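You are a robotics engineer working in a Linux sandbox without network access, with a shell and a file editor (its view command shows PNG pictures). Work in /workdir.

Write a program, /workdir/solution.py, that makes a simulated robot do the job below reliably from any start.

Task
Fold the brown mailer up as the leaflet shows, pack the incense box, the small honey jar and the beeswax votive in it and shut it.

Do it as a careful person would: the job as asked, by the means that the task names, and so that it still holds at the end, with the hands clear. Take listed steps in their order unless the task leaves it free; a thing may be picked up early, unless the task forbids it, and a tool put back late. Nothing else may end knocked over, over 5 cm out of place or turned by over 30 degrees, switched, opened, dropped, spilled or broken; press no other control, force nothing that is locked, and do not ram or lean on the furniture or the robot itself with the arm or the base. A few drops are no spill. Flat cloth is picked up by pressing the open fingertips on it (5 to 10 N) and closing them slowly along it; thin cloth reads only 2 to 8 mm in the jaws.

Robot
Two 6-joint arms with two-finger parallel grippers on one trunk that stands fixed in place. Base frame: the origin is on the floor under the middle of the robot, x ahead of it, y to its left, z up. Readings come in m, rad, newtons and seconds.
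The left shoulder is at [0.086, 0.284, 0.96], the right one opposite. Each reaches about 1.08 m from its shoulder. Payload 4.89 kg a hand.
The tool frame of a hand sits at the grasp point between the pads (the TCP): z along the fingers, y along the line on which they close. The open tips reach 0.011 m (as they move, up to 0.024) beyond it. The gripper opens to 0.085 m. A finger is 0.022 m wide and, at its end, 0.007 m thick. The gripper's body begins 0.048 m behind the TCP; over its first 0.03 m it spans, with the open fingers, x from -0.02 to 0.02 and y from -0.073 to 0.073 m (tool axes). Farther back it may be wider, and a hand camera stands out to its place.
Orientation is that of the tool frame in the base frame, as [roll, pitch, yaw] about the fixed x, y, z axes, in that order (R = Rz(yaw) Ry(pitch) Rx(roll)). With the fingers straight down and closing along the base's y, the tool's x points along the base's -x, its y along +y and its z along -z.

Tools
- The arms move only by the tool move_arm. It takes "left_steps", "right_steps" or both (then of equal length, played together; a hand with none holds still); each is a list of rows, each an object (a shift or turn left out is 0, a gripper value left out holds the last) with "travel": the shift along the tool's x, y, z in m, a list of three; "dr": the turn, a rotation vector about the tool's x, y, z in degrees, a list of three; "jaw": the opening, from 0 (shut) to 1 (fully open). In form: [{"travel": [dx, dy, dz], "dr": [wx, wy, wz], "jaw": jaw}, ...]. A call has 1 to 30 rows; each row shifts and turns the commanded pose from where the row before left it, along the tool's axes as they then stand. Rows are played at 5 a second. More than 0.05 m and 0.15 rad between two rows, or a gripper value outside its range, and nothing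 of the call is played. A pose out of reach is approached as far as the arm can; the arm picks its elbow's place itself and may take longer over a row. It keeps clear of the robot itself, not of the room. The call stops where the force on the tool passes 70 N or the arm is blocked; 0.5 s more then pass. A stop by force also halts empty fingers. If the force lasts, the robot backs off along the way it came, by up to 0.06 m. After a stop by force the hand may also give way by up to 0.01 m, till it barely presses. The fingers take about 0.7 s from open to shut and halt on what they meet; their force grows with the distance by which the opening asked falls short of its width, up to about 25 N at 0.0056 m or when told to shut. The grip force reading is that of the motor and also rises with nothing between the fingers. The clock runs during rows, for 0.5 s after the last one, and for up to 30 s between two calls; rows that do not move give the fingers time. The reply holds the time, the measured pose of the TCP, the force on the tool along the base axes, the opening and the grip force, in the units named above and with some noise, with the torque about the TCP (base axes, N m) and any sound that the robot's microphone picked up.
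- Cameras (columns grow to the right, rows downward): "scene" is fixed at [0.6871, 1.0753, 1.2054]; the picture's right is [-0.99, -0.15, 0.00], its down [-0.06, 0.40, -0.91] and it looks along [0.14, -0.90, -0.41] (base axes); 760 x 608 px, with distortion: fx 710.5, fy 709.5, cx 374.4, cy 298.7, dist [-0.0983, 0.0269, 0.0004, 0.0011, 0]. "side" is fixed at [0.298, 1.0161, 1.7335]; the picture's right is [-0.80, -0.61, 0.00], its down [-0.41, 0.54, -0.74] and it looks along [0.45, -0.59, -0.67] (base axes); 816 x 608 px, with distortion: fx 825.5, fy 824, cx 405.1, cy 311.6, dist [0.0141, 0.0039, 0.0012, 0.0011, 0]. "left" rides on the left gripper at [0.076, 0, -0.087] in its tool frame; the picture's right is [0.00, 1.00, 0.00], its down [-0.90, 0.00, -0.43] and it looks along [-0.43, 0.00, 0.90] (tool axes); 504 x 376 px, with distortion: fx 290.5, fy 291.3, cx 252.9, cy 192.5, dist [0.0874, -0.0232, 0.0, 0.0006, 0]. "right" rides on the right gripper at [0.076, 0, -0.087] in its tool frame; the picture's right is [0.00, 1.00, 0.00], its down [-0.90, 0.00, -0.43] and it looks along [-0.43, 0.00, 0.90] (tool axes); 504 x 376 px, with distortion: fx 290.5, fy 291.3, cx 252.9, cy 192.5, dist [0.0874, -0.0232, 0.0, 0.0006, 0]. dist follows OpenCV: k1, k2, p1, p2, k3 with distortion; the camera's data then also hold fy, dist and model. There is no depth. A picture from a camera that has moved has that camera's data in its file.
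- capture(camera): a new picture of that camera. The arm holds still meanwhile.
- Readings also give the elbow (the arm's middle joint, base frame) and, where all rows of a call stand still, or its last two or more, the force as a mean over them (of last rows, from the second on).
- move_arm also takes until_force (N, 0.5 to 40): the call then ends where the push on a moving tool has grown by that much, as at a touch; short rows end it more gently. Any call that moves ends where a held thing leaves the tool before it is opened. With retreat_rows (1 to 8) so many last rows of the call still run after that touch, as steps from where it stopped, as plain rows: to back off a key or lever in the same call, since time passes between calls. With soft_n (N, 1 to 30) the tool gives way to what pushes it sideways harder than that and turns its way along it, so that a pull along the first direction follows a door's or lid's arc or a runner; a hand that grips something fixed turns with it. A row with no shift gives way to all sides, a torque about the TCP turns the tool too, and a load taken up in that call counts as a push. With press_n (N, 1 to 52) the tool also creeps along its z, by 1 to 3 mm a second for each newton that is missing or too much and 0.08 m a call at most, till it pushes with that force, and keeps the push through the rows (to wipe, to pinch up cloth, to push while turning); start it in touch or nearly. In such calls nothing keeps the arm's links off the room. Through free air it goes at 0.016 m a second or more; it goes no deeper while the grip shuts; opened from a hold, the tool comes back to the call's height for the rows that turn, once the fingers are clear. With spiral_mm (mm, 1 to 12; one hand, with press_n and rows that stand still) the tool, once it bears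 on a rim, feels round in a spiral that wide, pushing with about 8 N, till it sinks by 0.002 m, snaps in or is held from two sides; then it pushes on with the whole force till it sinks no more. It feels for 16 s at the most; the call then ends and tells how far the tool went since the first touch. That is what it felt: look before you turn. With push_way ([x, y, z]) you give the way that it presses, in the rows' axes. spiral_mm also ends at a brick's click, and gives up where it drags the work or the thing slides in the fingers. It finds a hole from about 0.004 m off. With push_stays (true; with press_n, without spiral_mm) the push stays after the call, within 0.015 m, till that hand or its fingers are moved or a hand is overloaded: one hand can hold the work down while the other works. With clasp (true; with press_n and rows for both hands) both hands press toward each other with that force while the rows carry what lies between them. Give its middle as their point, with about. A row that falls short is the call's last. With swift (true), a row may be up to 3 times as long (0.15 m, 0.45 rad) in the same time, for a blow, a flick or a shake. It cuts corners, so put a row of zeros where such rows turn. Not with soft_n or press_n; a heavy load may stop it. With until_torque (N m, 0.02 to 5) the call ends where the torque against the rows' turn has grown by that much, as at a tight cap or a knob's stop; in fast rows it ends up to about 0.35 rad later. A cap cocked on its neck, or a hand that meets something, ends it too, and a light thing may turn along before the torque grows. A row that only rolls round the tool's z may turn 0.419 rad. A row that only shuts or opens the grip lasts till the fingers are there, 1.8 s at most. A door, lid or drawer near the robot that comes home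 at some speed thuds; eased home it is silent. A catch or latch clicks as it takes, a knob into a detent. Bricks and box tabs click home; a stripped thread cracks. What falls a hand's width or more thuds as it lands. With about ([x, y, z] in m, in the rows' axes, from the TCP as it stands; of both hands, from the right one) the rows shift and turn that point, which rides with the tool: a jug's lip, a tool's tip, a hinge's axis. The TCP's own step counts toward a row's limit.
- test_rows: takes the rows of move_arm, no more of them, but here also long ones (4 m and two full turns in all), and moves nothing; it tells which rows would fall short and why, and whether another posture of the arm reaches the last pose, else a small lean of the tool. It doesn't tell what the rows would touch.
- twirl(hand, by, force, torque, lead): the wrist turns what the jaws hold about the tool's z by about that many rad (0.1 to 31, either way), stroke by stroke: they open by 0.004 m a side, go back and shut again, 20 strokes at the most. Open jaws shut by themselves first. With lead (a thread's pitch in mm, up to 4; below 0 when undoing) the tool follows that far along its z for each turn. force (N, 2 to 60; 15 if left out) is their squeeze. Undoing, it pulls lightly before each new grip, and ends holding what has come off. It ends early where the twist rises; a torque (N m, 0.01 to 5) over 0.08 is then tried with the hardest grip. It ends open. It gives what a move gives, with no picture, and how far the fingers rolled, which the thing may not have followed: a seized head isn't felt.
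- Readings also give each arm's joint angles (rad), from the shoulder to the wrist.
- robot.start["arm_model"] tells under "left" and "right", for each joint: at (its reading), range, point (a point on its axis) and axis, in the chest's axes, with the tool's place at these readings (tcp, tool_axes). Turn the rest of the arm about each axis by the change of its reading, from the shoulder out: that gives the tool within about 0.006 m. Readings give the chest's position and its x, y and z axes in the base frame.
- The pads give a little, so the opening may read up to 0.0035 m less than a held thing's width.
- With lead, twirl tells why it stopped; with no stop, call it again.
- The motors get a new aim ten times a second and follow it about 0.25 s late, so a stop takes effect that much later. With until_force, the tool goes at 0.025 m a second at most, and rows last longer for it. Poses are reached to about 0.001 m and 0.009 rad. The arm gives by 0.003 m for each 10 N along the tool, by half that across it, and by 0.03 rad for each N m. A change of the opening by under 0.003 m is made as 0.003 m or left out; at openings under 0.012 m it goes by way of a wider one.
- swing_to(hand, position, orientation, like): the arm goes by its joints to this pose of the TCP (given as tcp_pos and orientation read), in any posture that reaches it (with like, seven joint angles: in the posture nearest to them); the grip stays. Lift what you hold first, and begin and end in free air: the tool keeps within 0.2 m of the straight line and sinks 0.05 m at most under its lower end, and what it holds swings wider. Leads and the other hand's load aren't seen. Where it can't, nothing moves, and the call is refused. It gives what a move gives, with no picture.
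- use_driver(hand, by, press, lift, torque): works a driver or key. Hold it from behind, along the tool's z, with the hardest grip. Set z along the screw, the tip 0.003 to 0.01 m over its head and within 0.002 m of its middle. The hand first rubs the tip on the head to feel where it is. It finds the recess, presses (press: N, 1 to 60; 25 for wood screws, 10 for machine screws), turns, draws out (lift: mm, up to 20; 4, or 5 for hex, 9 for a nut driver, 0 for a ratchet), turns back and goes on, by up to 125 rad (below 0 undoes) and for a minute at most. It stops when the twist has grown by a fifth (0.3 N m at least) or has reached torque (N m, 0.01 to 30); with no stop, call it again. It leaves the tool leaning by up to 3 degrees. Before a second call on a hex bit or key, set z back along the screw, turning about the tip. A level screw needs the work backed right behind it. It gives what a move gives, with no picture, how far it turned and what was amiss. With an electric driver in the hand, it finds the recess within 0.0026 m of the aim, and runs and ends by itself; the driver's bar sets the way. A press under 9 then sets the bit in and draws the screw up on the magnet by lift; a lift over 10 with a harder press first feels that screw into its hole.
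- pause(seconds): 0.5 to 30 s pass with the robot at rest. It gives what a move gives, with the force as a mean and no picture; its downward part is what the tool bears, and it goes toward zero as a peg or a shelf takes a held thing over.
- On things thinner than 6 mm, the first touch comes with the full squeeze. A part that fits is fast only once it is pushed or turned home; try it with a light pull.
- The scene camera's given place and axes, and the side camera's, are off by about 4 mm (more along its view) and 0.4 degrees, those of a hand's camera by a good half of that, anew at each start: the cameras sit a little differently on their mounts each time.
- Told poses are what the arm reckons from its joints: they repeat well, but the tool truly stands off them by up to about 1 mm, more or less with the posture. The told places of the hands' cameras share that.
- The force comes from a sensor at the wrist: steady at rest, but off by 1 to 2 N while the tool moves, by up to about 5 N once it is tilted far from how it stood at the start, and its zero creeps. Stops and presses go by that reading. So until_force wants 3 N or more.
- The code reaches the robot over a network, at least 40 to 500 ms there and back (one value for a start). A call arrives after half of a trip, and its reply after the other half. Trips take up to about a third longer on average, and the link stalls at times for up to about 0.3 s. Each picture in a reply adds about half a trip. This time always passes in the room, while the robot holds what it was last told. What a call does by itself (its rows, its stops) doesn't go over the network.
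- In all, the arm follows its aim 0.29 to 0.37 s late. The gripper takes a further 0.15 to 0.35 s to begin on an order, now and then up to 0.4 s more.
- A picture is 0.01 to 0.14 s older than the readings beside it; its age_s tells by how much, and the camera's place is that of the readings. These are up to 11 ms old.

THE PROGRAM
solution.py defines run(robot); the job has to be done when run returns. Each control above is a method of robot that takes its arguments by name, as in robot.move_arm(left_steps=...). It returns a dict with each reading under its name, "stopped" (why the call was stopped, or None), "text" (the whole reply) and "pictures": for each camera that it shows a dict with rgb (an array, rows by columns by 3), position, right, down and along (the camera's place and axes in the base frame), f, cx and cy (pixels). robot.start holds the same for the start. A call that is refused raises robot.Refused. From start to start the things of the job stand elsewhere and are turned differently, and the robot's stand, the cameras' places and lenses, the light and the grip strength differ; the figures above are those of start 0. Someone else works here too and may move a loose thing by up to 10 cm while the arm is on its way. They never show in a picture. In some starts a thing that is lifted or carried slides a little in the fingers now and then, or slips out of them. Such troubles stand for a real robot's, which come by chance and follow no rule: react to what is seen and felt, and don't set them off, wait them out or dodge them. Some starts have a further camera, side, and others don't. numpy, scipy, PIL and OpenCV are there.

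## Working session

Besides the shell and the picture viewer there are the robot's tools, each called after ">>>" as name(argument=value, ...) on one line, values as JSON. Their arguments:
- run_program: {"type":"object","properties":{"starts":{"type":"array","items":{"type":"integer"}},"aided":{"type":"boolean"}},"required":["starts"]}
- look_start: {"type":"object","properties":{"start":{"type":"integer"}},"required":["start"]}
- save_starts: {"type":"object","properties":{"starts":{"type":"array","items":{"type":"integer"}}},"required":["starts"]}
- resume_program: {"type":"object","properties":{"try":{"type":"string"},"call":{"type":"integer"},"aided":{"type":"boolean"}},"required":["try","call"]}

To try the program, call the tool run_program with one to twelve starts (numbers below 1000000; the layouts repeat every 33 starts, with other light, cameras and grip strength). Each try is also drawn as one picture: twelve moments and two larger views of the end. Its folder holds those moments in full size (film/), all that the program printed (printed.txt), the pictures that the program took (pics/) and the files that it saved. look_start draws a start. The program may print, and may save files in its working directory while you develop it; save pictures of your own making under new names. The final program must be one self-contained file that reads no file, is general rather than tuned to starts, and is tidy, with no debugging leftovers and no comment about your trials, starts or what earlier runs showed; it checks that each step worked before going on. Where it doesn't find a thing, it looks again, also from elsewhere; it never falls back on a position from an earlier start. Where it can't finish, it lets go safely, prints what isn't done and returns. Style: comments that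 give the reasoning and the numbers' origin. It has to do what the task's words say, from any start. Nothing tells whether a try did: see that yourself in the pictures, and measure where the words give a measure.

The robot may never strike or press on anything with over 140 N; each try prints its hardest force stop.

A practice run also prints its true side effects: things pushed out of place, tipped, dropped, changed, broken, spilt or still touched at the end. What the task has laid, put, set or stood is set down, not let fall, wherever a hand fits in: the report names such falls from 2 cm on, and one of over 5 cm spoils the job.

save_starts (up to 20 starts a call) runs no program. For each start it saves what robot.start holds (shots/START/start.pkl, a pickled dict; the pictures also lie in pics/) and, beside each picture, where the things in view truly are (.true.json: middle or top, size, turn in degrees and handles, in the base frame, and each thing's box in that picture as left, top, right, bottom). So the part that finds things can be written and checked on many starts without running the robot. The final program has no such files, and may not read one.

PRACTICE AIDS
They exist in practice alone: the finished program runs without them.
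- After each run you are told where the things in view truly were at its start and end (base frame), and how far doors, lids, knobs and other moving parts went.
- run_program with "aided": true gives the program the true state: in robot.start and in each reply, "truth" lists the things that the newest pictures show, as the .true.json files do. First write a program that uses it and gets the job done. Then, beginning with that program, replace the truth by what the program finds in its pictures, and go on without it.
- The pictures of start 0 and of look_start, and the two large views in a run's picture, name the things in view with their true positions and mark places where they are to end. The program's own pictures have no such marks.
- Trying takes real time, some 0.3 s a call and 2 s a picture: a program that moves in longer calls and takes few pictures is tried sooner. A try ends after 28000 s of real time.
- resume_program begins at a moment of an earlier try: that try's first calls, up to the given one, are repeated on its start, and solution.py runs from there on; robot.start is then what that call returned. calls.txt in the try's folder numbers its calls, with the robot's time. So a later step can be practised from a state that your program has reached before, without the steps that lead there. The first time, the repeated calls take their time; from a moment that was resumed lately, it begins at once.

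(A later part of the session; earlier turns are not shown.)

```bash
cd /workdir && cat dev/job.py
```

```text
# ---------------------------------------------------------------- the job
GIVE = 2.4   # N that the arm pushes for each mm that it is sent past a touch
PIVOT, SWEEP = np.array([0, 25.0, 0]), 258.0
FLATTEN = 162.0
SIGN = {"left": 1, "right": -1}
PACKING = {INCENSE: (-25.0, 4.0), VOTIVE: (0.0, 20.0), JAR: (50.0, -11.0)}
PACKING_LEAN = 10.0


def other(hand):
    return HANDS[hand == "left"]


class Job:
    def __init__(self, robot):
        self.robot, self.a = robot, Arms(robot)
        self.cameras = {h: Camera() for h in HANDS}
        self.mailer, self.goods, self.views = {"z": USUAL_TABLE}, {}, []
        self.edge = self.lane = None

    @property
    def table(self):
        return self.mailer["z"]

    @property
    def place(self):
        return Place(*(self.mailer[k] for k in ("x", "y", "yaw", "z")))

    def side_of(self, hand):
        """+1 if that arm is on the side of the mailer's +x."""
        return 1 if self.place.R[1, 0] * SIGN[hand] > 0 else -1

    def hands(self):
        """The nearer arm, which gets the longer reaches, and the other one."""
        return HANDS if self.lane > 0 else HANDS[::-1]

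    # ------------------------------------------------------------ moving
    def travel(self, targets, height=None):
        """Up to that height over the table, across and down again; targets is {hand: (place, axes, gap)}."""
        z = self.table + (height or (275 if self.mailer.get("back wall", 0) > 20 else 120))
        paths = {}
        for h, (p, R, gap) in targets.items():
            p0, R0 = self.a.goal[h]
            paths[h] = [(np.r_[p0[:2], max(p0[2], z)], R0), (np.r_[p[:2], max(p[2], z)], R, gap), (p, R)]
        self.a.move(paths)

    def aside(self, *hands):
        self.travel({h: (np.array([self.edge - 70, self.lane + SIGN[h] * 330, self.table + 300]), DOWN, None) for h in hands})

    def world(self, hand, poses):
        return self.place.path(mirror(self.side_of(hand), poses))

    def play(self, hand, poses, **options):
        return self.a.move({hand: self.world(hand, poses)}, **options)

    def approach(self, hand, pose, height=None):
        self.travel({hand: self.world(hand, [pose])[0]}, height)

    def press(self, spots, force):
        """Set fingertips on the card; spots is {hand: (the TCP's place at the touch, axes, gap)}."""
        a = self.a
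        self.travel({h: (p + Z * 8, R, gap) for h, (p, R, gap) in spots.items()})
        zero = {h: a.force(h) for h in spots}
        a.move({h: [(p - Z * 2, R)] for h, (p, R, _) in spots.items()}, step=4)
        for _ in range(6):
            felt = {h: a.force(h) - zero[h] for h in spots}
            if all(f[2] > 0.85 * force and np.hypot(*f[:2]) < 1.5 + 0.12 * force for f in felt.values()):
                break
            steps = {h: np.r_[f[:2] * 0.25, -min((force - f[2]) / GIVE, 4 if f[2] < 2 else 14)] for h, f in felt.items()}
            a.move({h: [(a.goal[h][0] + d, a.goal[h][1])] for h, d in steps.items()}, step=5)
        self.note("pressed", *spots)
        if any(f[2] < 0.5 * force or abs(a.pose(h)[0][2] - spots[h][0][2]) > 8 for h, f in felt.items()):
            raise Mishap("the fingertips didn't land on the card")

    def lift(self, *hands, by=40):
        a = self.a
        a.move({h: [(a.pose(h)[0] + Z * up, a.goal[h][1]) for up in (3, by)] for h in hands})

    # ------------------------------------------------------------ looking
    def glance(self, *hands):
        a = self.a
        a.move({h: [a.goal[h]] for h in hands})
        return [View(self.robot.capture(camera=h)["pictures"][h], self.cameras[h], (*a.pose(h), a.opening(h))) for h in hands]

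    def survey(self, x=656.0):
        """Four pictures from high up that cover all that the arms can reach."""
        self.views = []
        for y in (170, 520):
            self.travel({h: (np.array([x, SIGN[h] * y, self.table + 395]), leaning(-X, 7), 85.0) for h in HANDS}, 300)
            self.views += self.glance(*HANDS)
        return self.views

    def find_things(self):
        for x in (656.0, 600.0, 720.0):
            views = self.survey(x)
            guess, _ = search_mailer(views, self.mailer, np.arange(-180, 180, 5), np.arange(500, 1150, 6), np.arange(-750, 750, 6))
            state, agree, share = fit(views, mailer_shape, guess, {"x": 20, "y": 20, "z": 25, "yaw": 5}, card_maps)
            if agree > 150 and share > 0.5:
                self.mailer = state
                self.goods.update(find_goods(views, state, list(GOODS), *REACH))
                self.edge = self.edge or table_edge(views, self.table)
                if len(self.goods) == len(GOODS) and self.edge:
                    self.lane = 100.0 * np.sign(state["y"])
                    self.note("found")
                    return
        raise Trouble("the flat mailer, the three goods and the table's edge weren't all found")

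    def watch(self, shift=np.zeros(3)):
        self.travel({h: (np.array([self.edge + 121, self.lane + SIGN[h] * 115, self.table + 315]) + shift,
                         rot(X, -14 * SIGN[h]) @ DOWN, 85.0) for h in HANDS})
        return self.glance(*HANDS)

    def look(self, **choices):
        """Measure where the mailer stands and how its folds are; `choices` lists the angles that a fold may now have."""
        for shift in ((0, 0, 0), (-60, 0, 60), (40, 0, 40)):
            self.views = self.watch(np.array(shift))
            if state := locate_mailer(self.views, self.mailer, choices):
                self.mailer = state
                self.note("look")
                return
        raise Trouble("the mailer is lost from sight")

    def calibrate(self):
        """A camera's error on its mount turns with the hand, so turned views of one blank tell it from the blank's place."""
        views = list(self.views)
        for turn, y, z in ((80, 190, 190), (-80, 175, 170)):
            self.travel({h: (np.array([self.edge + 135, self.lane + SIGN[h] * y, self.table + z]), rot(Z, -SIGN[h] * turn) @ DOWN, 85.0)
                         for h in HANDS})
            views += self.glance(*HANDS)
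        state, _, share = fit(views, mailer_shape, self.mailer, {"x": 10, "y": 10, "z": 10, "yaw": 3}, card_maps, calibrate=True)
        if share < 0.7:
            for camera in self.cameras.values():
                camera.mount = np.zeros(6)
            self.look()
            return False
        self.mailer, self.edge = state, table_edge(views[:2], state["z"]) or self.edge
        self.note(f"calibrated {share:.2f}")
        return True

    # ------------------------------------------------------------ the goods
    def foot(self, name):
        return np.array([self.goods[name]["x"], self.goods[name]["y"], self.table])

    def obstacles(self, but):
        """(middle, radius, height) of what stands on the table."""
        found = [(self.foot(n), radius_of(n), GOODS[n][1]) for n in self.goods if n != but]
        if self.mailer.get("back wall", 0) > 20:
            found += [(self.place.at([x, 0, 0]), 70, 66) for x in (-55, 55)]
            found += [(self.place.at([x, HALF_WIDTH, 0]), 22, 222) for x in range(-130, 131, 26)]
        return found

    def clearance(self, name, p, R, gap):
        points = hand_outline(gap) @ R.T + p
        return min((np.hypot(np.maximum(np.linalg.norm((points - c)[:, :2], axis=1) - r, 0), np.maximum(points[:, 2] - c[2] - h, 0)).min()
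                    for c, r, h in self.obstacles(name)), default=np.inf)

    def plan_grasp(self, name, hands, packing=False):
        """The best (hand, heading, lean, width) to take a thing with, or None; to pack, only one lean and width will do."""
        foot, yaw, width = self.foot(name), self.goods[name]["yaw"], GOODS[name][2]
        ways = [(t, width) for t in range(0, 360, 10)]
        if name == INCENSE:
            ways = [(yaw, width), (yaw + 180, width)] + ([] if packing else [(yaw + 90, 70.0), (yaw - 90, 70.0)])
        options = []
        for hand, (toward, width), lean in product(hands, ways, [PACKING_LEAN] if packing else [10, 20, 30, 38]):
            p, R = grasp_pose(name, foot, toward, lean, width)
            if not all(reachable(hand, p + d, R) for d in (-Z * 5, R[:, 2] * 8 + Z * 55, R[:, 2] * -80 + Z * 20)):
                continue
            clear = min(self.clearance(name, p + d, R, open_gap(width)) for d in (0, R[:, 2] * -40))
            q = joints_for(hand, p, R)
            if clear > 2 and abs(q[5]) < 2.6:
                cost = lean / 12 + abs(q[5]) + max(18 - clear, 0) / 4 + (width > 60) * 1.5 + max(0.8 - q[2], 0) * 4
                options.append((cost, hand, wrap(toward), lean, width))
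        return min(options)[1:] if options else None

    def find_again(self, name):
        """Search the whole table for one of the goods."""
        for x in (656.0, 600.0, 720.0):
            if found := find_goods(self.survey(x), self.mailer, [name], *REACH):
                self.goods.update(found)
                return
        raise Trouble(f"the {name} is lost from sight")

    def grasp(self, name, plan):
        """Look at the thing from close by and take it; False if it wasn't where the plan had it."""
        a, (hand, toward, lean, width) = self.a, plan
        was = self.goods[name]
        p, R = grasp_pose(name, self.foot(name), toward, lean, width)
        self.aside(other(hand))
        self.travel({hand: (p - R[:, 2] * 80 + Z * 20, R, 85.0)})
        near = [np.arange(-150, 151, 3) + was[k] for k in "xy"]
        now = find_goods(self.glance(hand), self.mailer, [name], *near).get(name)
        if now is None:
            self.find_again(name)
            return False
        turned = wrap(2 * (now["yaw"] - was["yaw"])) / 2
        self.goods[name] = now
        self.note(f"close look at {name}")
        if np.hypot(now["x"] - was["x"], now["y"] - was["y"]) > 8 or abs(turned) > 8:
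            return False
        p, R = grasp_pose(name, self.foot(name), toward + turned, lean, width)
        a.go(hand, p - R[:, 2] * 45, R, open_gap(width))
        if a.go(hand, p, step=5, until_force=6):
            a.rest(hand, width - 5, rows=4)
            self.note(f"gripped {name}", hand)
            if width - 4.2 < a.opening(hand) < width + 3:
                return True
            a.rest(hand, open_gap(width), rows=3)
        a.shift(hand, -R[:, 2] * 60)
        return False

    def carry(self, name, plan, way, toward, over=0.0):
        """Take the held thing along the level `way` and stand it at the last point, from `over` above that."""
        a, (hand, _, lean, width) = self.a, plan
        start = self.foot(name)
        # A thing that slips should have little way to fall, so it stays low unless something stands in the way.
        crowded = any(distance_to_path(self.foot(n), [start, *way]) < 115 for n in self.goods if n != name)
        low = Z * (48 if crowded else 14)
        p0, R0 = a.goal[hand]
        stops = [point + low for point in way[:-1]] + [np.r_[way[-2][:2], way[-1][2] + over]] if over else [way[-1] + low]
        p, R = grasp_pose(name, way[-1], toward, lean, width)
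        path = [(p0 + low, R0), *((p + stop - way[-1], R) for stop in stops), (p + Z * max(over, 14), R), (p + Z * 14, R)]
        a.move({hand: path[:-1]}, step=30, carrying=True)
        if a.opening(hand) < width - 4.2:
            raise Slip(f"the {name} left the fingers")
        zero = a.force(hand)[2]
        a.go(hand, p + Z * 14, step=5, until_force=6, carrying=True) and a.go(hand, p - Z * 7, step=1.5, until_force=3, carrying=True)
        self.note(f"set {name} {a.pose(hand)[0][2] - p[2]:.1f}", hand)
        return a.pose(hand)[0][2] - p[2]

    def let_go(self, hand, gap):
        a = self.a
        a.rest(hand, gap, rows=4)
        a.shift(hand, Z * 40, step=15)

    def parking_spots(self, name, keep_off):
        """Bare spots of table, nearest first, from which the thing can be packed; keep_off(points) rules others out."""
        views, radius = self.survey() if len(self.views) < 4 else self.views, radius_of(name)
        spots = grid(np.arange(self.edge + 70, 1000, 15), np.arange(-750, 750, 15), self.table).reshape(-1, 3)
        ring = np.array([heading(t) * r for t in range(0, 360, 30) for r in (radius / 2, radius + 22)])
        good = (carve(views, spots[:, None] + ring, lambda v: ~v.table).mean(1) < -0.9) & ~keep_off(spots)
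        for middle, r, _ in self.obstacles(name):
            good &= np.linalg.norm(spots - middle, axis=1) > r + radius + 55
        spots = spots[good]
        for spot in spots[np.argsort(np.linalg.norm(spots - self.foot(name), axis=1) + 0.5 * spots[:, 0])]:
            if reachable(self.hand_for(spot), *grasp_pose(name, spot + X * 25 + Z * 60, 180, PACKING_LEAN, 45)):
                yield spot

    def hand_for(self, point):
        return HANDS[int(point[1] < self.lane)]

    def park(self, name, keep_off):
        for _ in range(6):
            try:
                plans = [plan for h in HANDS if (plan := self.plan_grasp(name, [h]))]
                plans.sort(key=lambda plan: plan[0] != self.hand_for(self.foot(name)))
                for spot, plan in product(list(self.parking_spots(name, keep_off)), plans):
                    # Held across its length, the incense box has to be set down with the hand turned aside.
                    toward = 180 if plan[3] < 60 else 90 * SIGN[plan[0]]
                    if reachable(plan[0], *grasp_pose(name, spot + Z * 50, toward, *plan[2:])) and plan[0] == self.hand_for(spot):
                        break
                else:
                    raise Trouble(f"the {name} can't be brought to a free spot")
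                self.note(f"park {name} {plan} at {spot}")
                if self.grasp(name, plan):
                    self.carry(name, plan, [spot], toward)
                    self.let_go(plan[0], open_gap(plan[3]))
                    self.goods[name].update(x=spot[0], y=spot[1], yaw=0.0)
                    return
            except Slip:
                self.note("slip")
                self.let_go(plan[0], 85.0)
                self.find_again(name)
        raise Trouble(f"the {name} couldn't be moved")

    def swept(self, points, radius):
        """Which points the blank comes nearer to than that, as it slides to the lane and is turned there."""
        turning = distance_to_path(points, [(self.edge + 100, self.lane), (self.edge + 175, self.lane)]) < SWEEP + radius
        outline = _corners(mailer_shape(self.mailer))[::3, :2]
        by = np.array([self.edge + 130, self.lane]) - self.place.at(PIVOT)[:2]
        return turning | (distance_to_path(np.asarray(points)[..., None, :2] - outline, [(0, 0), by]).min(-1) < radius)

    def clear_room(self):
        for name in sorted(GOODS, key=lambda n: self.goods[n]["x"]):
            if self.swept(self.foot(name), radius_of(name) + 12):
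                self.park(name, lambda spots: self.swept(spots, radius_of(name) + 30))

    def pack(self, name):
        a = self.a
        for _ in range(6):
            hand = self.hand_for(self.foot(name))
            if not (plan := self.plan_grasp(name, [hand], packing=True)):
                self.park(name, lambda spots: abs(spots[:, 1] - self.lane) < 260)
                continue
            self.note(f"pack {name} {plan}")
            try:
                if not self.grasp(name, plan):
                    continue
                P, (x, y) = self.place, PACKING[name]
                # The hand passes the upright lid's wing on its outside, and then in front of it.
                here, wide = P.local(self.foot(name)), self.side_of(hand) * 245
                way = [P.at([wide, here[1], 0])] * int(abs(here[0]) < 245 and here[1] > 0) + [P.at([wide, 0, 0]), P.at([wide * 0.6, 0, 0]), P.at([x, y, CARD])]
                high = self.carry(name, plan, way, P.yaw - 90, over=WALL + 9)
                self.let_go(hand, plan[3] + 6)
                del self.goods[name]
                if name == INCENSE:
                    R = leaning(-Y, PACKING_LEAN)
                    tips = [(np.array([x, y, z]) - R[:, 2] * tip_reach(0), R, 0.0) for x, z in ((14, 60), (14, 60), (14, 12), (-26, 12), (-20, 12), (-20, 70))]
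                    a.move({hand: P.path(tips[:2])})
                    a.move({hand: P.path(tips[2:4])}, step=6, until_force=6)
                    self.note("pushed", hand)
                    a.move({hand: P.path(tips[4:])}, step=15)
                self.look()
                return
            except Slip:
                self.note("slip")
                self.let_go(hand, 85.0)
                self.look()
                self.find_again(name)
        raise Trouble(f"the {name} couldn't be packed")

    # ------------------------------------------------------------ placing the blank
    def drag(self, spots):
        """Fingertips pressed on the flat card take it along; spots is {hand: [(point, axes), ...]}."""
        a = self.a
        self.press({h: (touching(*way[0], -Z), way[0][1], 0.0) for h, way in spots.items()}, 12)
        a.move({h: [(p + a.goal[h][0] - way[0][0], R) for p, R in way[1:]] for h, way in spots.items()}, step=15)
        self.lift(*spots)

    def lay_lid_forward(self):
        """Bring the flat blank to the lane and turn its lid out over the table's edge."""
        calibrated = False
        for _ in range(14):
            start, turn = self.place.at(PIVOT + Z * CARD), wrap(90 - self.mailer["yaw"])
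            to = np.array([self.edge + (175 if abs(turn) < 50 else 130), self.lane, start[2]])
            if abs(start[1] - self.lane) > 45 or abs(start[0] - to[0]) > 70:
                self.drag({self.hand_for(start) if abs(start[1] - self.lane) > 45 else self.hands()[0]: [(start, DOWN), (start + (to - start) * 1.08, DOWN)]})
                self.mailer.update(x=self.mailer["x"] + to[0] - start[0], y=self.mailer["y"] + to[1] - start[1])
            elif not calibrated:
                if len(self.views) != 2:
                    self.look()
                calibrated = self.calibrate()
                continue
            elif abs(turn) < 3 and abs(start[0] - to[0]) < 7 and abs(start[1] - to[1]) < 15:
                return
            else:
                stroke = np.clip(turn * 1.15, -70, 70)
                steps = [(start + (to - start) * k, rot(Z, stroke * (k - 0.5))) for k in np.linspace(0, 1, 2 + int(abs(stroke) / 5))]
                self.drag({h: [(middle + R @ Y * SIGN[h] * 120, R @ DOWN) for middle, R in steps] for h in HANDS})
                yaw = self.mailer["yaw"] + stroke / 1.15
                self.mailer.update(zip("xy", to - rot(Z, yaw) @ PIVOT), yaw=yaw)
            self.look()
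        raise Trouble("the blank couldn't be laid at the table's edge")

    def move_by_flap(self, x, within):
        """Take the upright tuck flap from above and turn the mailer on the table till its front faces the robot."""
        a, hand, goal = self.a, self.hands()[0], Place(x, self.lane, -90, self.table)
        for _ in range(4):
            P = self.place
            turn = wrap(goal.yaw - P.yaw)
            if abs(turn) < 3 and abs(P.origin[0] - x) < within and abs(P.origin[1] - self.lane) < 15:
                return
            R, t = panel_frames(self.mailer)["tuck flap"]
            grip = R @ [0, HALF_WIDTH + WALL + LID + 34, 0] + t

            def poses(roll, t):
                return [(P.at(grip) + (goal.at(grip * [1, 0, 1] + Y * HALF_WIDTH) - P.at(grip)) * k, rot(Z, P.yaw + t * k + roll + 90) @ DOWN)
                        for k in np.linspace(0, 1, 2 + int(abs(t) / 15))]
            options = [(roll, t) for roll in (90, -90) for t in (turn, turn - np.sign(turn) * 360) if abs(t) < 200]
            path = poses(*min(options, key=lambda o: max(abs(joints_for(hand, *pose)[5]) for pose in poses(*o))))
            self.aside(other(hand))
            self.travel({hand: (*path[0], 85.0)})
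            a.move({hand: [(*path[0], g) for g in (40, 10, 0, 0, 0)]})
            self.note("flap gripped", hand)
            a.move({hand: path}, step=20)
            a.move({hand: [(*path[-1], g) for g in (20, 60, 60)]})
            self.mailer.update(x=x, y=self.lane, yaw=-90.0)
            self.look()
        raise Trouble("the mailer couldn't be turned to face the robot")

    # ------------------------------------------------------------ folding
    def stroke(self, hand, end, there, back, arrive=True):
        """Come up along the fingers, sweep through the knots `there`, dwell, ease off through `back` and draw away."""
        a = self.a
        there, back = (self.place.path(sweep(end, knots)) for knots in (there, [there[-1], *back]))
        before, after = ((p - R[:, 2] * 20, R, 0.0) for p, R, _ in (there[0], back[-1]))
        if arrive:
            self.travel({hand: (before[0] - X * 10, *before[1:])}, 100)
        a.move({hand: [before, *there]}, step=25)
        for _ in range(6):
            if (short := a.pose(hand)[0][2] - there[-1][0][2]) < 0.7 or a.force(hand)[2] > 45:
                break
            a.shift(hand, -Z * min(short + 1, 4))
        a.rest(hand, rows=4)
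        self.note("bent", *HANDS)
        a.move({hand: [*back, after]}, step=30)

    def raise_long_wall(self, end):
        name = "back wall" if end > 0 else "front wall"
        pusher, holder = self.hands()
        s = self.side_of(holder)
        R = leaning(self.place.R @ X * s, 36)
        self.aside(pusher)
        self.press({holder: (touching(self.place.at([s * 140, -24 if end > 0 else 8, CARD]), R, -Z), R, 0.0)}, 32)
        x = s * (55 if end > 0 else 60)
        over, back = [on_wall(125, x), on_wall(FLATTEN, x, 51)], [on_wall(125, x), on_wall(72, x)]
        if end > 0:
            self.stroke(pusher, end, [*(under_edge(f, 218, 30, x) for f in (-3, 15, 30)), (55, 200, 11, 30, x), (132, 198, 9, 85, x)],
                        [(52, 200, 12, 22, x)])
            self.stroke(pusher, end, [on_wall(55, x), *over], back, arrive=False)
        else:
            self.stroke(pusher, end, [*(under_edge(f, WALL, 42, x) for f in (-8, 17, 42)), on_wall(77, x), *over], back)
        self.a.shift(pusher, -X * 40)
        self.lift(holder)
        self.mailer[name] = 94.0
        self.mailer.update({f"{side} {name[:-5]} ear": -40.0 for side in HANDS})
        self.look(**{name: (0, 40, 70, 94)})

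    def hold_base(self, hand):
        R = rot(Y, 12) @ rot(X, 10) @ aim(-Z, -X)
        self.press({hand: self.world(hand, [(touching(np.array([40.0, 0, CARD]), R, -Z), R, 0.0)])[0]}, 20)

    def fold_ears(self, hand):
        self.aside(hand)
        self.hold_base(other(hand))
        for end, away in ((1, np.array([45.0, 15, 15])), (-1, np.array([0.0, -25, 15]))):
            there = [ear_pose(end, e) for e in np.linspace(-60, 155, 15)]
            back = [ear_pose(end, e) for e in (130, 110, 90, 70)]
            p, R, _ = there[0]
            self.approach(hand, (p + away, R, 0.0), 110)
            self.play(hand, there, step=25)
            self.a.rest(hand, rows=3)
            self.note("ear", *HANDS)
            self.play(hand, back + [(back[-1][0] + [60, -5 * end, 25], back[-1][1], 0.0)])
        self.aside(hand)
        ears = [f"{hand} {end} ear" for end in ("back", "front")]
        self.mailer.update(dict.fromkeys(ears, 84.0))
        self.look(**dict.fromkeys(ears, (-40, 20, 84)))

    def raise_side(self, hand):
        there = [side_pose(f, 0) for f in np.linspace(-4, 90, 10)] + [side_pose(90, f) for f in np.linspace(15, 105, 7)]
        back = [side_pose(*f) for f in ((90, 80), (88, 55), (65, 50), (38, 45))]
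        p, R, _ = there[0]
        self.approach(hand, (p - Y * 25, R, 0.0), 100)
        self.play(hand, there, step=25)
        self.a.rest(hand, rows=3)
        self.note("side over", *HANDS)
        self.play(hand, back + [(back[-1][0] + [25, -25, 10], back[-1][1], 0.0)])

    def roll_side(self, hand):
        a = self.a
        there = [roll_pose(f, 55, 80) for f in (30, 50, 70, 90)]
        self.approach(hand, there[0], 150)
        self.play(hand, there + [roll_pose(90, f, f) for f in range(80, 161, 10)], step=20)
        self.note("rolled", *HANDS)
        p, R, _ = roll_pose(90, 180, 180)
        a.clicks = 0
        for _ in range(4):
            self.play(hand, [(p + Z * 3, R, 14.0)] + [(p + Z * 4, R, 0.0)] * 3)
            self.note("pinched", hand)
            if a.opening(hand) < 10.5:
                break
            self.play(hand, [(p, R, 24.0)] * 2)
        for depth in (6, 11, 15, 18, 21, 24, 27):
            self.play(hand, [(p - Z * depth, R, 0.0)] * 2, step=4)
            self.note(f"down {depth}", hand)
            if a.clicks >= 2 or a.force(hand)[2] > 56:
                break
        a.go(hand, a.pose(hand)[0] - Z * 2, step=8)
        if a.clicks < 2:
            raise Trouble(f"the {hand} wall's tabs didn't click home")
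        self.mailer.update({f"{hand} {part}": 90.0 for part in ("outer wall", "wall top", "inner wall", "front ear", "back ear")})

    def fold_sides(self):
        first, second = self.hands()
        self.aside(first)
        self.hold_base(second)
        self.raise_side(first)
        self.roll_side(first)
        self.lift(second, by=110)
        self.aside(second)
        self.raise_side(second)
        self.roll_side(second)
        self.a.move({h: [(self.a.pose(h)[0], self.a.goal[h][1], 25.0)] * 3 for h in HANDS})
        self.lift(*HANDS, by=80)
        self.mailer.update({"back wall": 90.0, "front wall": 90.0})
        self.look()

    def fold_wing(self, hand):
        a, holder = self.a, other(hand)
        self.aside(hand)
        p, R, _ = flap_pose(0, 0, -11, 25)
        self.approach(holder, (p + Z * 40, R, 60.0))
        self.play(holder, [(p, R, 60.0)], until_force=5)
        self.play(holder, [(p, R, g) for g in (30, 10, 0, 0)])
        self.note("lid held", holder)
        there = [wing_pose(f) for f in np.linspace(-10, 167, 15)]
        self.approach(hand, (there[0][0] + [20, 15, 15], there[0][1], 0.0), 170)
        self.play(hand, there, step=25)
        a.rest(hand, rows=3)
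        self.note("wing over", *HANDS)
        back = [wing_pose(f) for f in (140, 120, 100, 80, 72)]
        self.play(hand, back + [(back[-1][0] + [50, 0, 20], back[-1][1], 0.0)])
        self.aside(hand)
        self.play(holder, [(p, R, 30.0), (p, R, 40.0), (p + Z * 90, R, 40.0)])
        self.mailer[f"{hand} lid wing"] = 90.0
        self.look(**{f"{hand} lid wing": (0, 45, 90)})

    def bend_flap(self):
        hand, holder = self.hands()
        self.aside(hand)
        self.press({holder: self.world(holder, [wall_top_pose()])[0]}, 22)
        p, R, _ = flap_pose(0, 0, 22, 0)
        self.approach(hand, (p + Z * 30, R, 60.0))
        self.play(hand, [(p, R, g) for g in (60, 30, 10, 0, 0)])
        self.play(hand, [flap_pose(-20 * k, 114 * k, 22, 0) for k in np.linspace(0, 1, 17)])
        self.a.rest(hand, rows=3)
        self.note("flap bent", *HANDS)
        self.play(hand, [flap_pose(-20 + 16 * k, 114 - 52 * k, 22, 0) for k in np.linspace(0, 1, 8)])
        self.play(hand, [flap_pose(-4, 62, 22, 0, g) for g in (20, 40, 40)] + [flap_pose(-4, 62, 70, 0, 40)])
        self.lift(holder)
        self.mailer["tuck flap"] = 60.0
        self.look(**{"tuck flap": (0, 30, 60)})

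    def shut(self):
        a, (hand, holder) = self.a, self.hands()
        self.aside(hand)
        self.press({holder: self.world(holder, [wall_top_pose()])[0]}, 22)
        self.approach(hand, behind_pose(-8, 14, 72, -13))
        self.play(hand, [behind_pose(lid, d, 72, -13) for lid, d in ((0, 14), (10, 15), (20, 18), (30, 22), (40, 25))], step=15)
        self.note("wings in", *HANDS)
        self.play(hand, [astride_pose(*k) for k in ((40, 58, 25, 35), (43, 72, 26, 33), (46, 86, 28, 32), (48, 100, 29, 31), (50, 112, 30, 30))], step=8, turn=5)
        self.note("astride", *HANDS)
        self.play(hand, [astride_pose(lid, 112, 30, 30) for lid in (58, 66)], step=8, turn=5)
        self.note("flap in", *HANDS)
        self.play(hand, [behind_pose(67, 30, 50, 25)] * 2 + [behind_pose(lid, d, 50, 15) for lid, d in ((74, 27), (81, 24), (90, 22), (96, 22))], step=5)
        self.note("home", *HANDS)
        self.lift(*HANDS)
        self.mailer.update({"lid": 90.0, "tuck flap": 90.0})
        self.look(lid=(0, 30, 55, 70, 90))

    def steps(self):
        return [("find", self.find_things), ("clear", self.clear_room), ("lay", self.lay_lid_forward),
                ("back", lambda: self.raise_long_wall(1)), ("turn", lambda: self.move_by_flap(self.edge + 25, 9)),
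                ("front", lambda: self.raise_long_wall(-1)), ("turn2", lambda: self.move_by_flap(self.edge + 25, 11)),
                ("ears1", lambda: self.fold_ears(self.hands()[1])), ("ears2", lambda: self.fold_ears(self.hands()[0])),
                ("sides", self.fold_sides), ("back on", lambda: self.move_by_flap(self.edge + 102, 15)),
                *((n, lambda n=n: self.pack(n)) for n in PACKING),
                *((h + " wing", lambda h=h: self.fold_wing(h)) for h in HANDS),
                ("flap", self.bend_flap), ("shut", self.shut), ("aside", lambda: self.aside(*HANDS))]

    def note(self, tag, *hands):
        pass


class Mishap(Trouble):
    pass


def radius_of(name):
    return np.linalg.norm(GOODS[name][0], axis=1).max()


def open_gap(width):
    return min(width + 28, 85.0)
```

```bash
cd /workdir && cat dev/see.py
```

```text
# ---------------------------------------------------------------- seeing
def _pick(image, uv, outside=0):
    """The picture's values at the nearest pixels."""
    u, v = np.rint(uv[..., 0]).astype(int), np.rint(uv[..., 1]).astype(int)
    inside = (u >= 0) & (u < image.shape[1]) & (v >= 0) & (v < image.shape[0])
    return np.where(inside, image[v.clip(0, image.shape[0] - 1), u.clip(0, image.shape[1] - 1)], outside)


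def _chroma(rgb):
    """Brightness, and red and blue against green, all as logarithms: shade changes the first alone."""
    log = np.log(cv2.GaussianBlur(rgb.astype(np.float32), (0, 0), 0.6) + 4)
    return np.dstack([log[..., 1], log[..., 0] - log[..., 1], log[..., 2] - log[..., 1]])


class Camera:
    """What is learnt about one camera: how it sits on its mount (mm and degrees) and how it renders the table."""

    def __init__(self):
        self.mount = np.zeros(6)
        self.table_colour = None


class View:
    def __init__(self, picture, camera, hand=None):
        self.camera, self.rgb = camera, picture["rgb"]
        self.position = np.array(picture["position"]) * 1000
        self.axes = Rot.from_matrix(np.column_stack([picture[k] for k in ("right", "down", "along")])).as_matrix()
        self.focal = np.array([picture["f"], picture.get("fy", picture["f"])])
        self.centre = np.array([picture["cx"], picture["cy"]])
        self.dist = picture.get("dist", np.zeros(5))
        self.chroma = _chroma(self.rgb)
        self.free = np.ones(self.rgb.shape[:2], np.uint8)
        if hand is not None:
            self._mask_fingers(*hand)
        if camera.table_colour is None:
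            camera.table_colour = self._commonest_colour()
        self._classify(camera.table_colour)

    def project(self, points, mount=None):
        mount = self.camera.mount if mount is None else mount
        q = ((points - self.position) @ self.axes - mount[:3]) @ Rot.from_rotvec(mount[3:], degrees=True).as_matrix()
        # Points far outside the picture are drawn in to where the lens model still holds.
        xy = q[..., :2] / np.maximum(q[..., 2], np.hypot(q[..., 0], q[..., 1]) / 1.3 + 1e-9)[..., None]
        x, y = xy[..., 0], xy[..., 1]
        k1, k2, p1, p2, k3 = self.dist
        r2 = x * x + y * y
        s = 1 + r2 * (k1 + r2 * (k2 + r2 * k3))
        return np.stack([x * s + 2 * p1 * x * y + p2 * (r2 + 2 * x * x),
                         y * s + p1 * (r2 + 2 * y * y) + 2 * p2 * x * y], -1) * self.focal + self.centre

    def _mask_fingers(self, p, R, gap):
        t, g = tip_reach(gap), gap / 2
        for s in (-1, 1):
            for sections in (((13, g - 2, g + 12, t + 2), (13, g - 2, g + 17, t - 38)),
                             ((13, g - 2, g + 17, t - 34), (21, g - 2, g + 34, t - 45), (20, g / 2, 74, -62))):
                corners = [(sx * x, s * y, z) for x, y0, y1, z in sections for sx in (-1, 1) for y in (y0, y1)]
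                uv = self.project(np.array(corners) @ R.T + p, np.zeros(6))
                cv2.fillConvexPoly(self.free, cv2.convexHull(np.rint(uv).astype(np.int32)), 0)
        self.free = cv2.erode(self.free, np.ones((7, 7), np.uint8))

    def _commonest_colour(self):
        """The table fills the space before the robot, and of what lies there the brown card alone is about as large."""
        uv = self.project(grid(np.arange(620, 1000, 5), np.arange(-300, 300, 5), USUAL_TABLE))
        uv = np.rint(uv[_pick(self.free, uv) > 0]).astype(int)
        colours = self.chroma[uv[:, 1], uv[:, 0]]
        colours = colours[(colours[:, 0] > np.log(40)) & (colours[:, 1] - colours[:, 2] < 0.15)]
        if len(colours) < 100:
            raise Trouble("no table is in view")
        alike = np.linalg.norm(colours[::20, None, 1:] - colours[:, 1:], axis=2) < 0.06
        return np.median(colours[alike[alike.sum(1).argmax()]], 0)

    def _classify(self, colour):
        off = self.chroma - colour
        like = (off[..., 0] > -0.8) & (abs(off[..., 1]) < 0.2) & (abs(off[..., 2]) < 0.09) & (self.free > 0)
        # Sheen and shade drift over the table, so each pixel is compared with the table round it.
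        weight = cv2.GaussianBlur(like.astype(np.float32), (0, 0), 18)[..., None]
        near = off - cv2.GaussianBlur(off * like[..., None], (0, 0), 18) / (weight + 0.01)
        dark, red, blue = np.minimum(near[..., 0], 0), near[..., 1], near[..., 2]
        self.strange = np.sqrt((dark / 0.75) ** 2 + (red / np.where(red > 0, 0.24, 0.45)) ** 2 + (blue / 0.12) ** 2) - 1
        self.table = (self.strange < 0) & (self.free > 0)
        # Against the table, brown card has more red and less blue; the floor boards are redder still.
        self.card = (red > 0.35) & (blue < -0.15) & (abs(red + blue - 0.25) < 0.19) & (self.free > 0)
        self.warmth, self.hue = red - blue - 0.42, near


def carve(views, points, thing):
    """For each point: -1 if any view shows the table through it, else +1 if one shows `thing(view)` there, else 0."""
    empty, filled = np.zeros((2, *points.shape[:-1]), bool)
    for view in views:
        uv = view.project(points)
        empty |= _pick(view.table, uv, False)
        filled |= _pick(thing(view), uv, False)
    return np.where(empty, -1, filled).astype(np.float32)


def grid(xs, ys, z):
    return np.stack(np.meshgrid(xs, ys, [z], indexing="ij"), -1)[:, :, 0]


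def _subdivided(outline, step=10.0):
    outline = np.array(outline, float)
    return np.vstack([np.linspace(a, b, int(np.ceil(np.linalg.norm(b - a) / step)), endpoint=False)
                      for a, b in zip(outline, np.roll(outline, -1, 0))])


def _prism(outline, low, high):
    return np.array([np.column_stack([outline, np.full(len(outline), z)]) for z in (low, high)])


SLABS = {name: _prism(_subdivided(panel[3]), -CARD / 2, CARD / 2) for name, panel in PANELS.items()}


def mailer_shape(state):
    """The mailer as prisms in the base frame; state holds x, y, z, yaw and the folds' angles."""
    place = Place(state["x"], state["y"], state["yaw"], state["z"])
    return [place.at(SLABS[name] @ R.T + t) for name, (R, t) in panel_frames(state).items()]


def silhouette(view, prisms, scale=1):
    mask = np.zeros(np.multiply(view.free.shape, scale), np.uint8)
    for prism in prisms:
        low, high = np.rint(((view.project(prism) + 0.5) * scale - 0.5) * 16).astype(np.int32)
        for face in (low, high):
            cv2.fillPoly(mask, [face], 1, shift=4)
        for quad in np.stack([low, high, np.roll(high, 1, 0), np.roll(low, 1, 0)], 1):
            cv2.fillConvexPoly(mask, quad, 1, shift=4)
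    return mask


def _edge_samples(prisms):
    """Points along the prisms' edges, each as two corners' numbers and the share of the second."""
    rows, first = [], 0
    for prism in prisms:
        n, i = prism.shape[1], np.arange(prism.shape[1])
        for face in (first, first + n):
            rows += [np.column_stack([face + i, face + (i + 1) % n, np.full(n, k)]) for k in (0.25, 0.75)]
        if (height := np.linalg.norm(prism[1, 0] - prism[0, 0])) > 10:
            rows += [np.column_stack([first + i, first + n + i, np.full(n, k)]) for k in np.arange(3, height - 2, 4) / height]
        first += 2 * n
    rows = np.vstack(rows)
    return rows[:, 0].astype(int), rows[:, 1].astype(int), rows[:, 2:]


def _corners(prisms):
    return np.vstack([prism.reshape(-1, 3) for prism in prisms])


def _find_edges(view, prisms, samples, reach, signed, telling):
    """Look across the silhouette for the step from the thing to the table.

    Gives the samples' numbers, the outward normals and the steps' places in the picture, and how many samples could
    have had a step: those that have a pixel of `telling` outside them.
    """
    a, b, k = samples
    uv = view.project(_corners(prisms))
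    at, along = uv[a] * (1 - k) + uv[b] * k, uv[b] - uv[a]
    length = np.linalg.norm(along, axis=1, keepdims=True)
    normal = along[:, ::-1] * [1, -1] / (length + 1e-9)
    mask = silhouette(view, prisms, 3)

    def covered(by):
        return _pick(mask, (at + normal * by + 0.5) * 3 - 0.5, 1) > 0
    normal *= np.where(covered(0.9), -1, 1)[:, None]
    chosen = np.flatnonzero(~covered(0.9) & ~covered(2.5) & ~covered(4) & covered(-1) & covered(-2) & (length[:, 0] > 1.5))
    if not len(chosen):
        return chosen, np.zeros((0, 2)), np.zeros((0, 2)), 0
    offsets = np.arange(-reach - 3, reach + 3.1, 0.5)
    line = at[chosen, None] + normal[chosen, None] * offsets[:, None]
    value = cv2.remap(signed, *line.astype(np.float32).transpose(2, 0, 1), cv2.INTER_LINEAR)
    table, free = _pick(view.table, line, False), _pick(view.free, line) > 0
    i = np.arange(6, len(offsets) - 7)
    step = ((value[:, i] > 0) & (value[:, i + 1] <= 0) & (value[:, i - 2] > 0) & (value[:, i - 5] > 0)
            & table[:, i + 5] & table[:, i + 7] & free[:, i - 6] & free[:, i + 7])
    best = i[np.argmin(np.where(step, abs(offsets[i]), np.inf), 1)]
    rows, found = np.arange(len(chosen)), step.any(1)
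    inner, outer = value[rows, best], value[rows, best + 1]
    offset = offsets[best] + 0.5 * inner / np.where(found, inner - outer, 1)
    could = found | (free.all(1) & _pick(telling, line[:, -1], False))
    return chosen[found], normal[chosen][found], (at[chosen] + normal[chosen] * offset[:, None])[found], int(could.sum())


def fit(views, shape, state, spread, maps, calibrate=False, reaches=(12, 8, 5, 3, 3)):
    """Move the entries of `state` that `spread` names until the shape's silhouettes lie on those in the views.

    `spread` tells how far each may be off and `signed(view)` is positive on the thing. With `calibrate` the cameras'
    mounts are fitted too. Gives the new state, the number of edge points that agree with it, and their share.
    """
    names, state = list(spread), dict(state)
    cameras = list({id(v.camera): v.camera for v in views}.values()) if calibrate else []
    # The last unknown is how far blur moves all edges outward, in pixels.
    sigma = np.r_[list(spread.values()), np.tile(MOUNT_SPREAD, len(cameras)), 0.3]
    first = np.r_[[state.setdefault(n, 0.0) for n in names], np.ravel([c.mount for c in cameras]), 0.0]
    x, samples = first.copy(), _edge_samples(shape(state))

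    def apply(x):
        state.update(zip(names, x))
        for camera, mount in zip(cameras, x[len(names):-1].reshape(-1, 6)):
            camera.mount = mount
        return shape(state)

    def residuals(x, edges):
        corners, (a, b, k) = _corners(apply(x)), samples
        return np.concatenate([((view.project(corners[a[i]] * (1 - k[i]) + corners[b[i]] * k[i]) - seen) * normal).sum(1)
                               for view, (i, normal, seen, _) in zip(views, edges)]) + x[-1]

    for reach in reaches:
        prisms = apply(x)
        edges = [_find_edges(view, prisms, samples, reach, *maps(view)) for view in views]
        r = residuals(x, edges)
        slope = np.column_stack([(residuals(x + d, edges) - r) * 100 for d in np.diag(sigma) / 100])
        u = np.zeros(len(x))
        for _ in range(8):
            # Neighbouring points err alike, so each counts as if it were good to 1.5 pixels only.
            weighted = slope.T / (1.5 ** 2 * (1 + ((r + slope @ u) / (reach / 5)) ** 2))
            u = -np.linalg.solve(weighted @ slope + np.eye(len(x)), weighted @ r + (x - first) / sigma)
        x = x + u * sigma
    agree = int((abs(residuals(x, edges)) < 1.2).sum())
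    return state, agree, agree / max(sum(e[3] for e in edges), 1)


def card_maps(view):
    return view.warmth, view.table | view.card


MOUNT_SPREAD = (2.0, 2.0, 3.0, 0.25, 0.25, 0.25)
USUAL_TABLE = 750.0


def search_mailer(views, state, yaws, xs, ys):
    """The place, on a grid and among those yaws, at which the mailer best fills what may be card."""
    inner = []
    for name, (R, t) in panel_frames(state).items():
        outline = np.array(PANELS[name][3], np.float32)
        spots = grid(*(np.arange(a + 4, b, 8) for a, b in zip(outline.min(0), outline.max(0))), 0).reshape(-1, 3)
        inner.append(spots[[cv2.pointPolygonTest(outline, tuple(p[:2]), False) > 0 for p in spots]] @ R.T + t)
    inner, cell = np.vstack(inner), xs[1] - xs[0]
    half, layers = int(300 / cell), np.rint(inner[:, 2] / 25).astype(int)
    wide = [np.arange(-half, len(v) + half) * cell + v[0] for v in (xs, ys)]
    maps = {n: carve(views, grid(*wide, state["z"] + max(25 * n, 2)), lambda v: v.card) for n in set(layers)}
    best = (-np.inf,)
    for yaw in yaws:
        cells = np.rint((inner @ rot(Z, yaw).T)[:, :2] / cell).astype(int) + half
        stamps = {n: np.zeros((2 * half + 1,) * 2, np.float32) for n in maps}
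        for n, stamp in stamps.items():
            np.add.at(stamp, tuple(cells[layers == n].T), 1 / len(inner))
        # A band of bare table is wanted round the whole, or any wide brown surface would do.
        shadow = cv2.dilate((sum(stamps.values()) > 0).astype(np.uint8), np.ones((3, 3), np.uint8))
        band = cv2.dilate(shadow, np.ones((5, 5), np.uint8)) - shadow
        stamps[0] -= band * np.float32(0.5 / band.sum())
        score = sum(cv2.matchTemplate(maps[n], stamps[n], cv2.TM_CCORR) for n in maps)
        i, j = np.unravel_index(score.argmax(), score.shape)
        best = max(best, (score[i, j], xs[i], ys[j], yaw))
    return {**state, **dict(zip(("x", "y", "yaw"), best[1:]))}, best[0]


def mismatch(views, state):
    """The pixels in which the mailer's silhouettes and the pictures contradict each other."""
    count = 0
    for view in views:
        mask = silhouette(view, mailer_shape(state)) > 0
        count += (mask & view.table).sum() + (~mask & view.card).sum() + 0.3 * (mask & ~view.card & (view.free > 0)).sum()
    return count


def locate_mailer(views, state, choices):
    """The mailer's state as the views show it, starting from what it should be; None if they don't show it."""
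    state = dict(state)
    folds = {n: 2.0 if state.get(n) in (None, 90.0) else 8.0 for n in PANELS if n in state or n == "lid" and "back wall" in state}
    for anew in (False, True):
        if anew:
            near = [np.arange(-180, 181, 6) + state[k] for k in "xy"]
            state, _ = search_mailer(views, state, state["yaw"] + np.arange(-60, 61, 4), *near)
        for name, angles in choices.items():
            state[name] = min(angles, key=lambda f: mismatch(views, {**state, name: f}) + 150 * (f != angles[-1]))
        found, agree, share = fit(views, mailer_shape, state, {"x": 15, "y": 15, "yaw": 5, **folds, **dict.fromkeys(choices, 12)}, card_maps)
        if DEBUG: DEBUG(f"   fit {agree} {share:.2f}")
        if agree > 80 and share > 0.65:
            return found
    return None


def table_edge(views, z):
    """The x of the table's near edge, which runs along y."""
    xs, steps = np.arange(450, 760, 1.0), []
    for view in views:
        uv = view.project(grid(xs, view.position[1] + np.arange(-300, 300, 5), z))
        table, bare = _pick(view.table, uv, False), _pick((view.free > 0) & ~view.table & ~view.card, uv, False)
        for on, off in zip(table.T, bare.T):
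            i = np.argmax(np.convolve(on, np.ones(20), "valid") > 19)
            if i > 10 and off[i - 10:i - 3].all():
                steps.append(xs[i])
    return float(np.median(steps)) if len(steps) > 20 else None


REACH = np.arange(560, 1200, 3), np.arange(-950, 950, 3)


def _circle(diameter):
    return [heading(a)[:2] * diameter / 2 for a in range(0, 360, 15)]


INCENSE, JAR, VOTIVE = "incense box", "honey jar", "votive"
# name: (outline, height, width in the jaws)
GOODS = {INCENSE: (_subdivided([(35, 21), (-35, 21), (-35, -21), (35, -21)], 8), 26.0, 42.0),
         VOTIVE: (_circle(42), 33.0, 42.0),
         JAR: (_circle(46), 38.0, 46.0)}


def good_shape(name):
    prism = _prism(GOODS[name][0], 0, GOODS[name][1])
    return lambda s: [Place(s["x"], s["y"], s["yaw"], s["z"]).at(prism)]


def colour_match(name, views, prisms):
    """The share of the pixels in a silhouette that have that thing's colours."""
    hue = np.vstack([v.hue[(cv2.erode(silhouette(v, prisms), np.ones((3, 3), np.uint8)) & v.free) > 0] for v in views])
    if len(hue) < 30:
        return 0.0
    bright, red, blue = hue.T
    wax = (blue < -0.6) & (red + 0.65 * blue < 0.12) & (bright > -0.45)
    warm, green = red - blue > 0.75, (red < 0.3) & (blue < -0.06)
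    return {INCENSE: min(2 * green.mean(), 1), VOTIVE: min(1.3 * wax.mean(), 1), JAR: min(1.3 * (warm & ~wax).mean(), 1)}[name]


def find_goods(views, mailer, names, xs, ys):
    """Those of the named goods that stand on the table within that grid."""
    cell = xs[1] - xs[0]
    hidden = {v: cv2.dilate(silhouette(v, mailer_shape(mailer)), np.ones((5, 5), np.uint8)) > 0 for v in views}
    solid = carve(views, grid(xs, ys, mailer["z"] + 16), lambda v: ~v.table & ~hidden[v] & (v.free > 0))
    # A thing is a solid patch with bare table round it.
    radius = np.linalg.norm(grid(*[np.arange(-(62 // cell), 62 // cell + 1) * cell] * 2, 0), axis=2)
    disc, ring = radius < 19, (radius > 42) & (radius < 62)
    score = cv2.filter2D(solid, -1, disc / disc.sum()) - cv2.filter2D(solid, -1, ring / ring.sum())
    middle = cv2.filter2D(solid, -1, np.exp(-(radius / 22) ** 2))
    score = np.where(cv2.filter2D(solid, -1, disc / disc.sum()) > 0.6, score + middle / middle.max() * 0.3, 0)
    trials = []
    for _ in range(10):
        i, j = np.unravel_index(score.argmax(), score.shape)
        if score[i, j] < 1.0:
            break
        score[np.hypot(*np.meshgrid(xs - xs[i], ys - ys[j], indexing="ij")) < 40] = 0
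        for name in names:
            shape, spread = good_shape(name), {"x": 10, "y": 10, **({"yaw": 30} if name == INCENSE else {})}
            for yaw in (0, 45, 90, 135) if name == INCENSE else (0,):
                state = {"x": xs[i], "y": ys[j], "z": mailer["z"], "yaw": yaw}
                if colour_match(name, views, shape(state)) > 0.3:
                    state, agree, share = fit(views, shape, state, spread, lambda v: (v.strange, ~hidden[v]), reaches=(12, 9, 6, 4, 3))
                    trials.append((share * colour_match(name, views, shape(state)) * (agree > 20), name, state, share))
    found = {}
    for merit, name, state, share in sorted(trials, key=lambda t: -t[0]):
        if DEBUG and merit > 0.2 and len(names) == 1: DEBUG(f"   {merit:.2f} {share:.2f} {name} {state['x']:.0f} {state['y']:.0f} {state['yaw']:.0f}")
        if merit > 0.3 and name not in found and all(np.hypot(state["x"] - s["x"], state["y"] - s["y"]) > 35 for s in found.values()):
            found[name] = state
    return found


DEBUG = False
```

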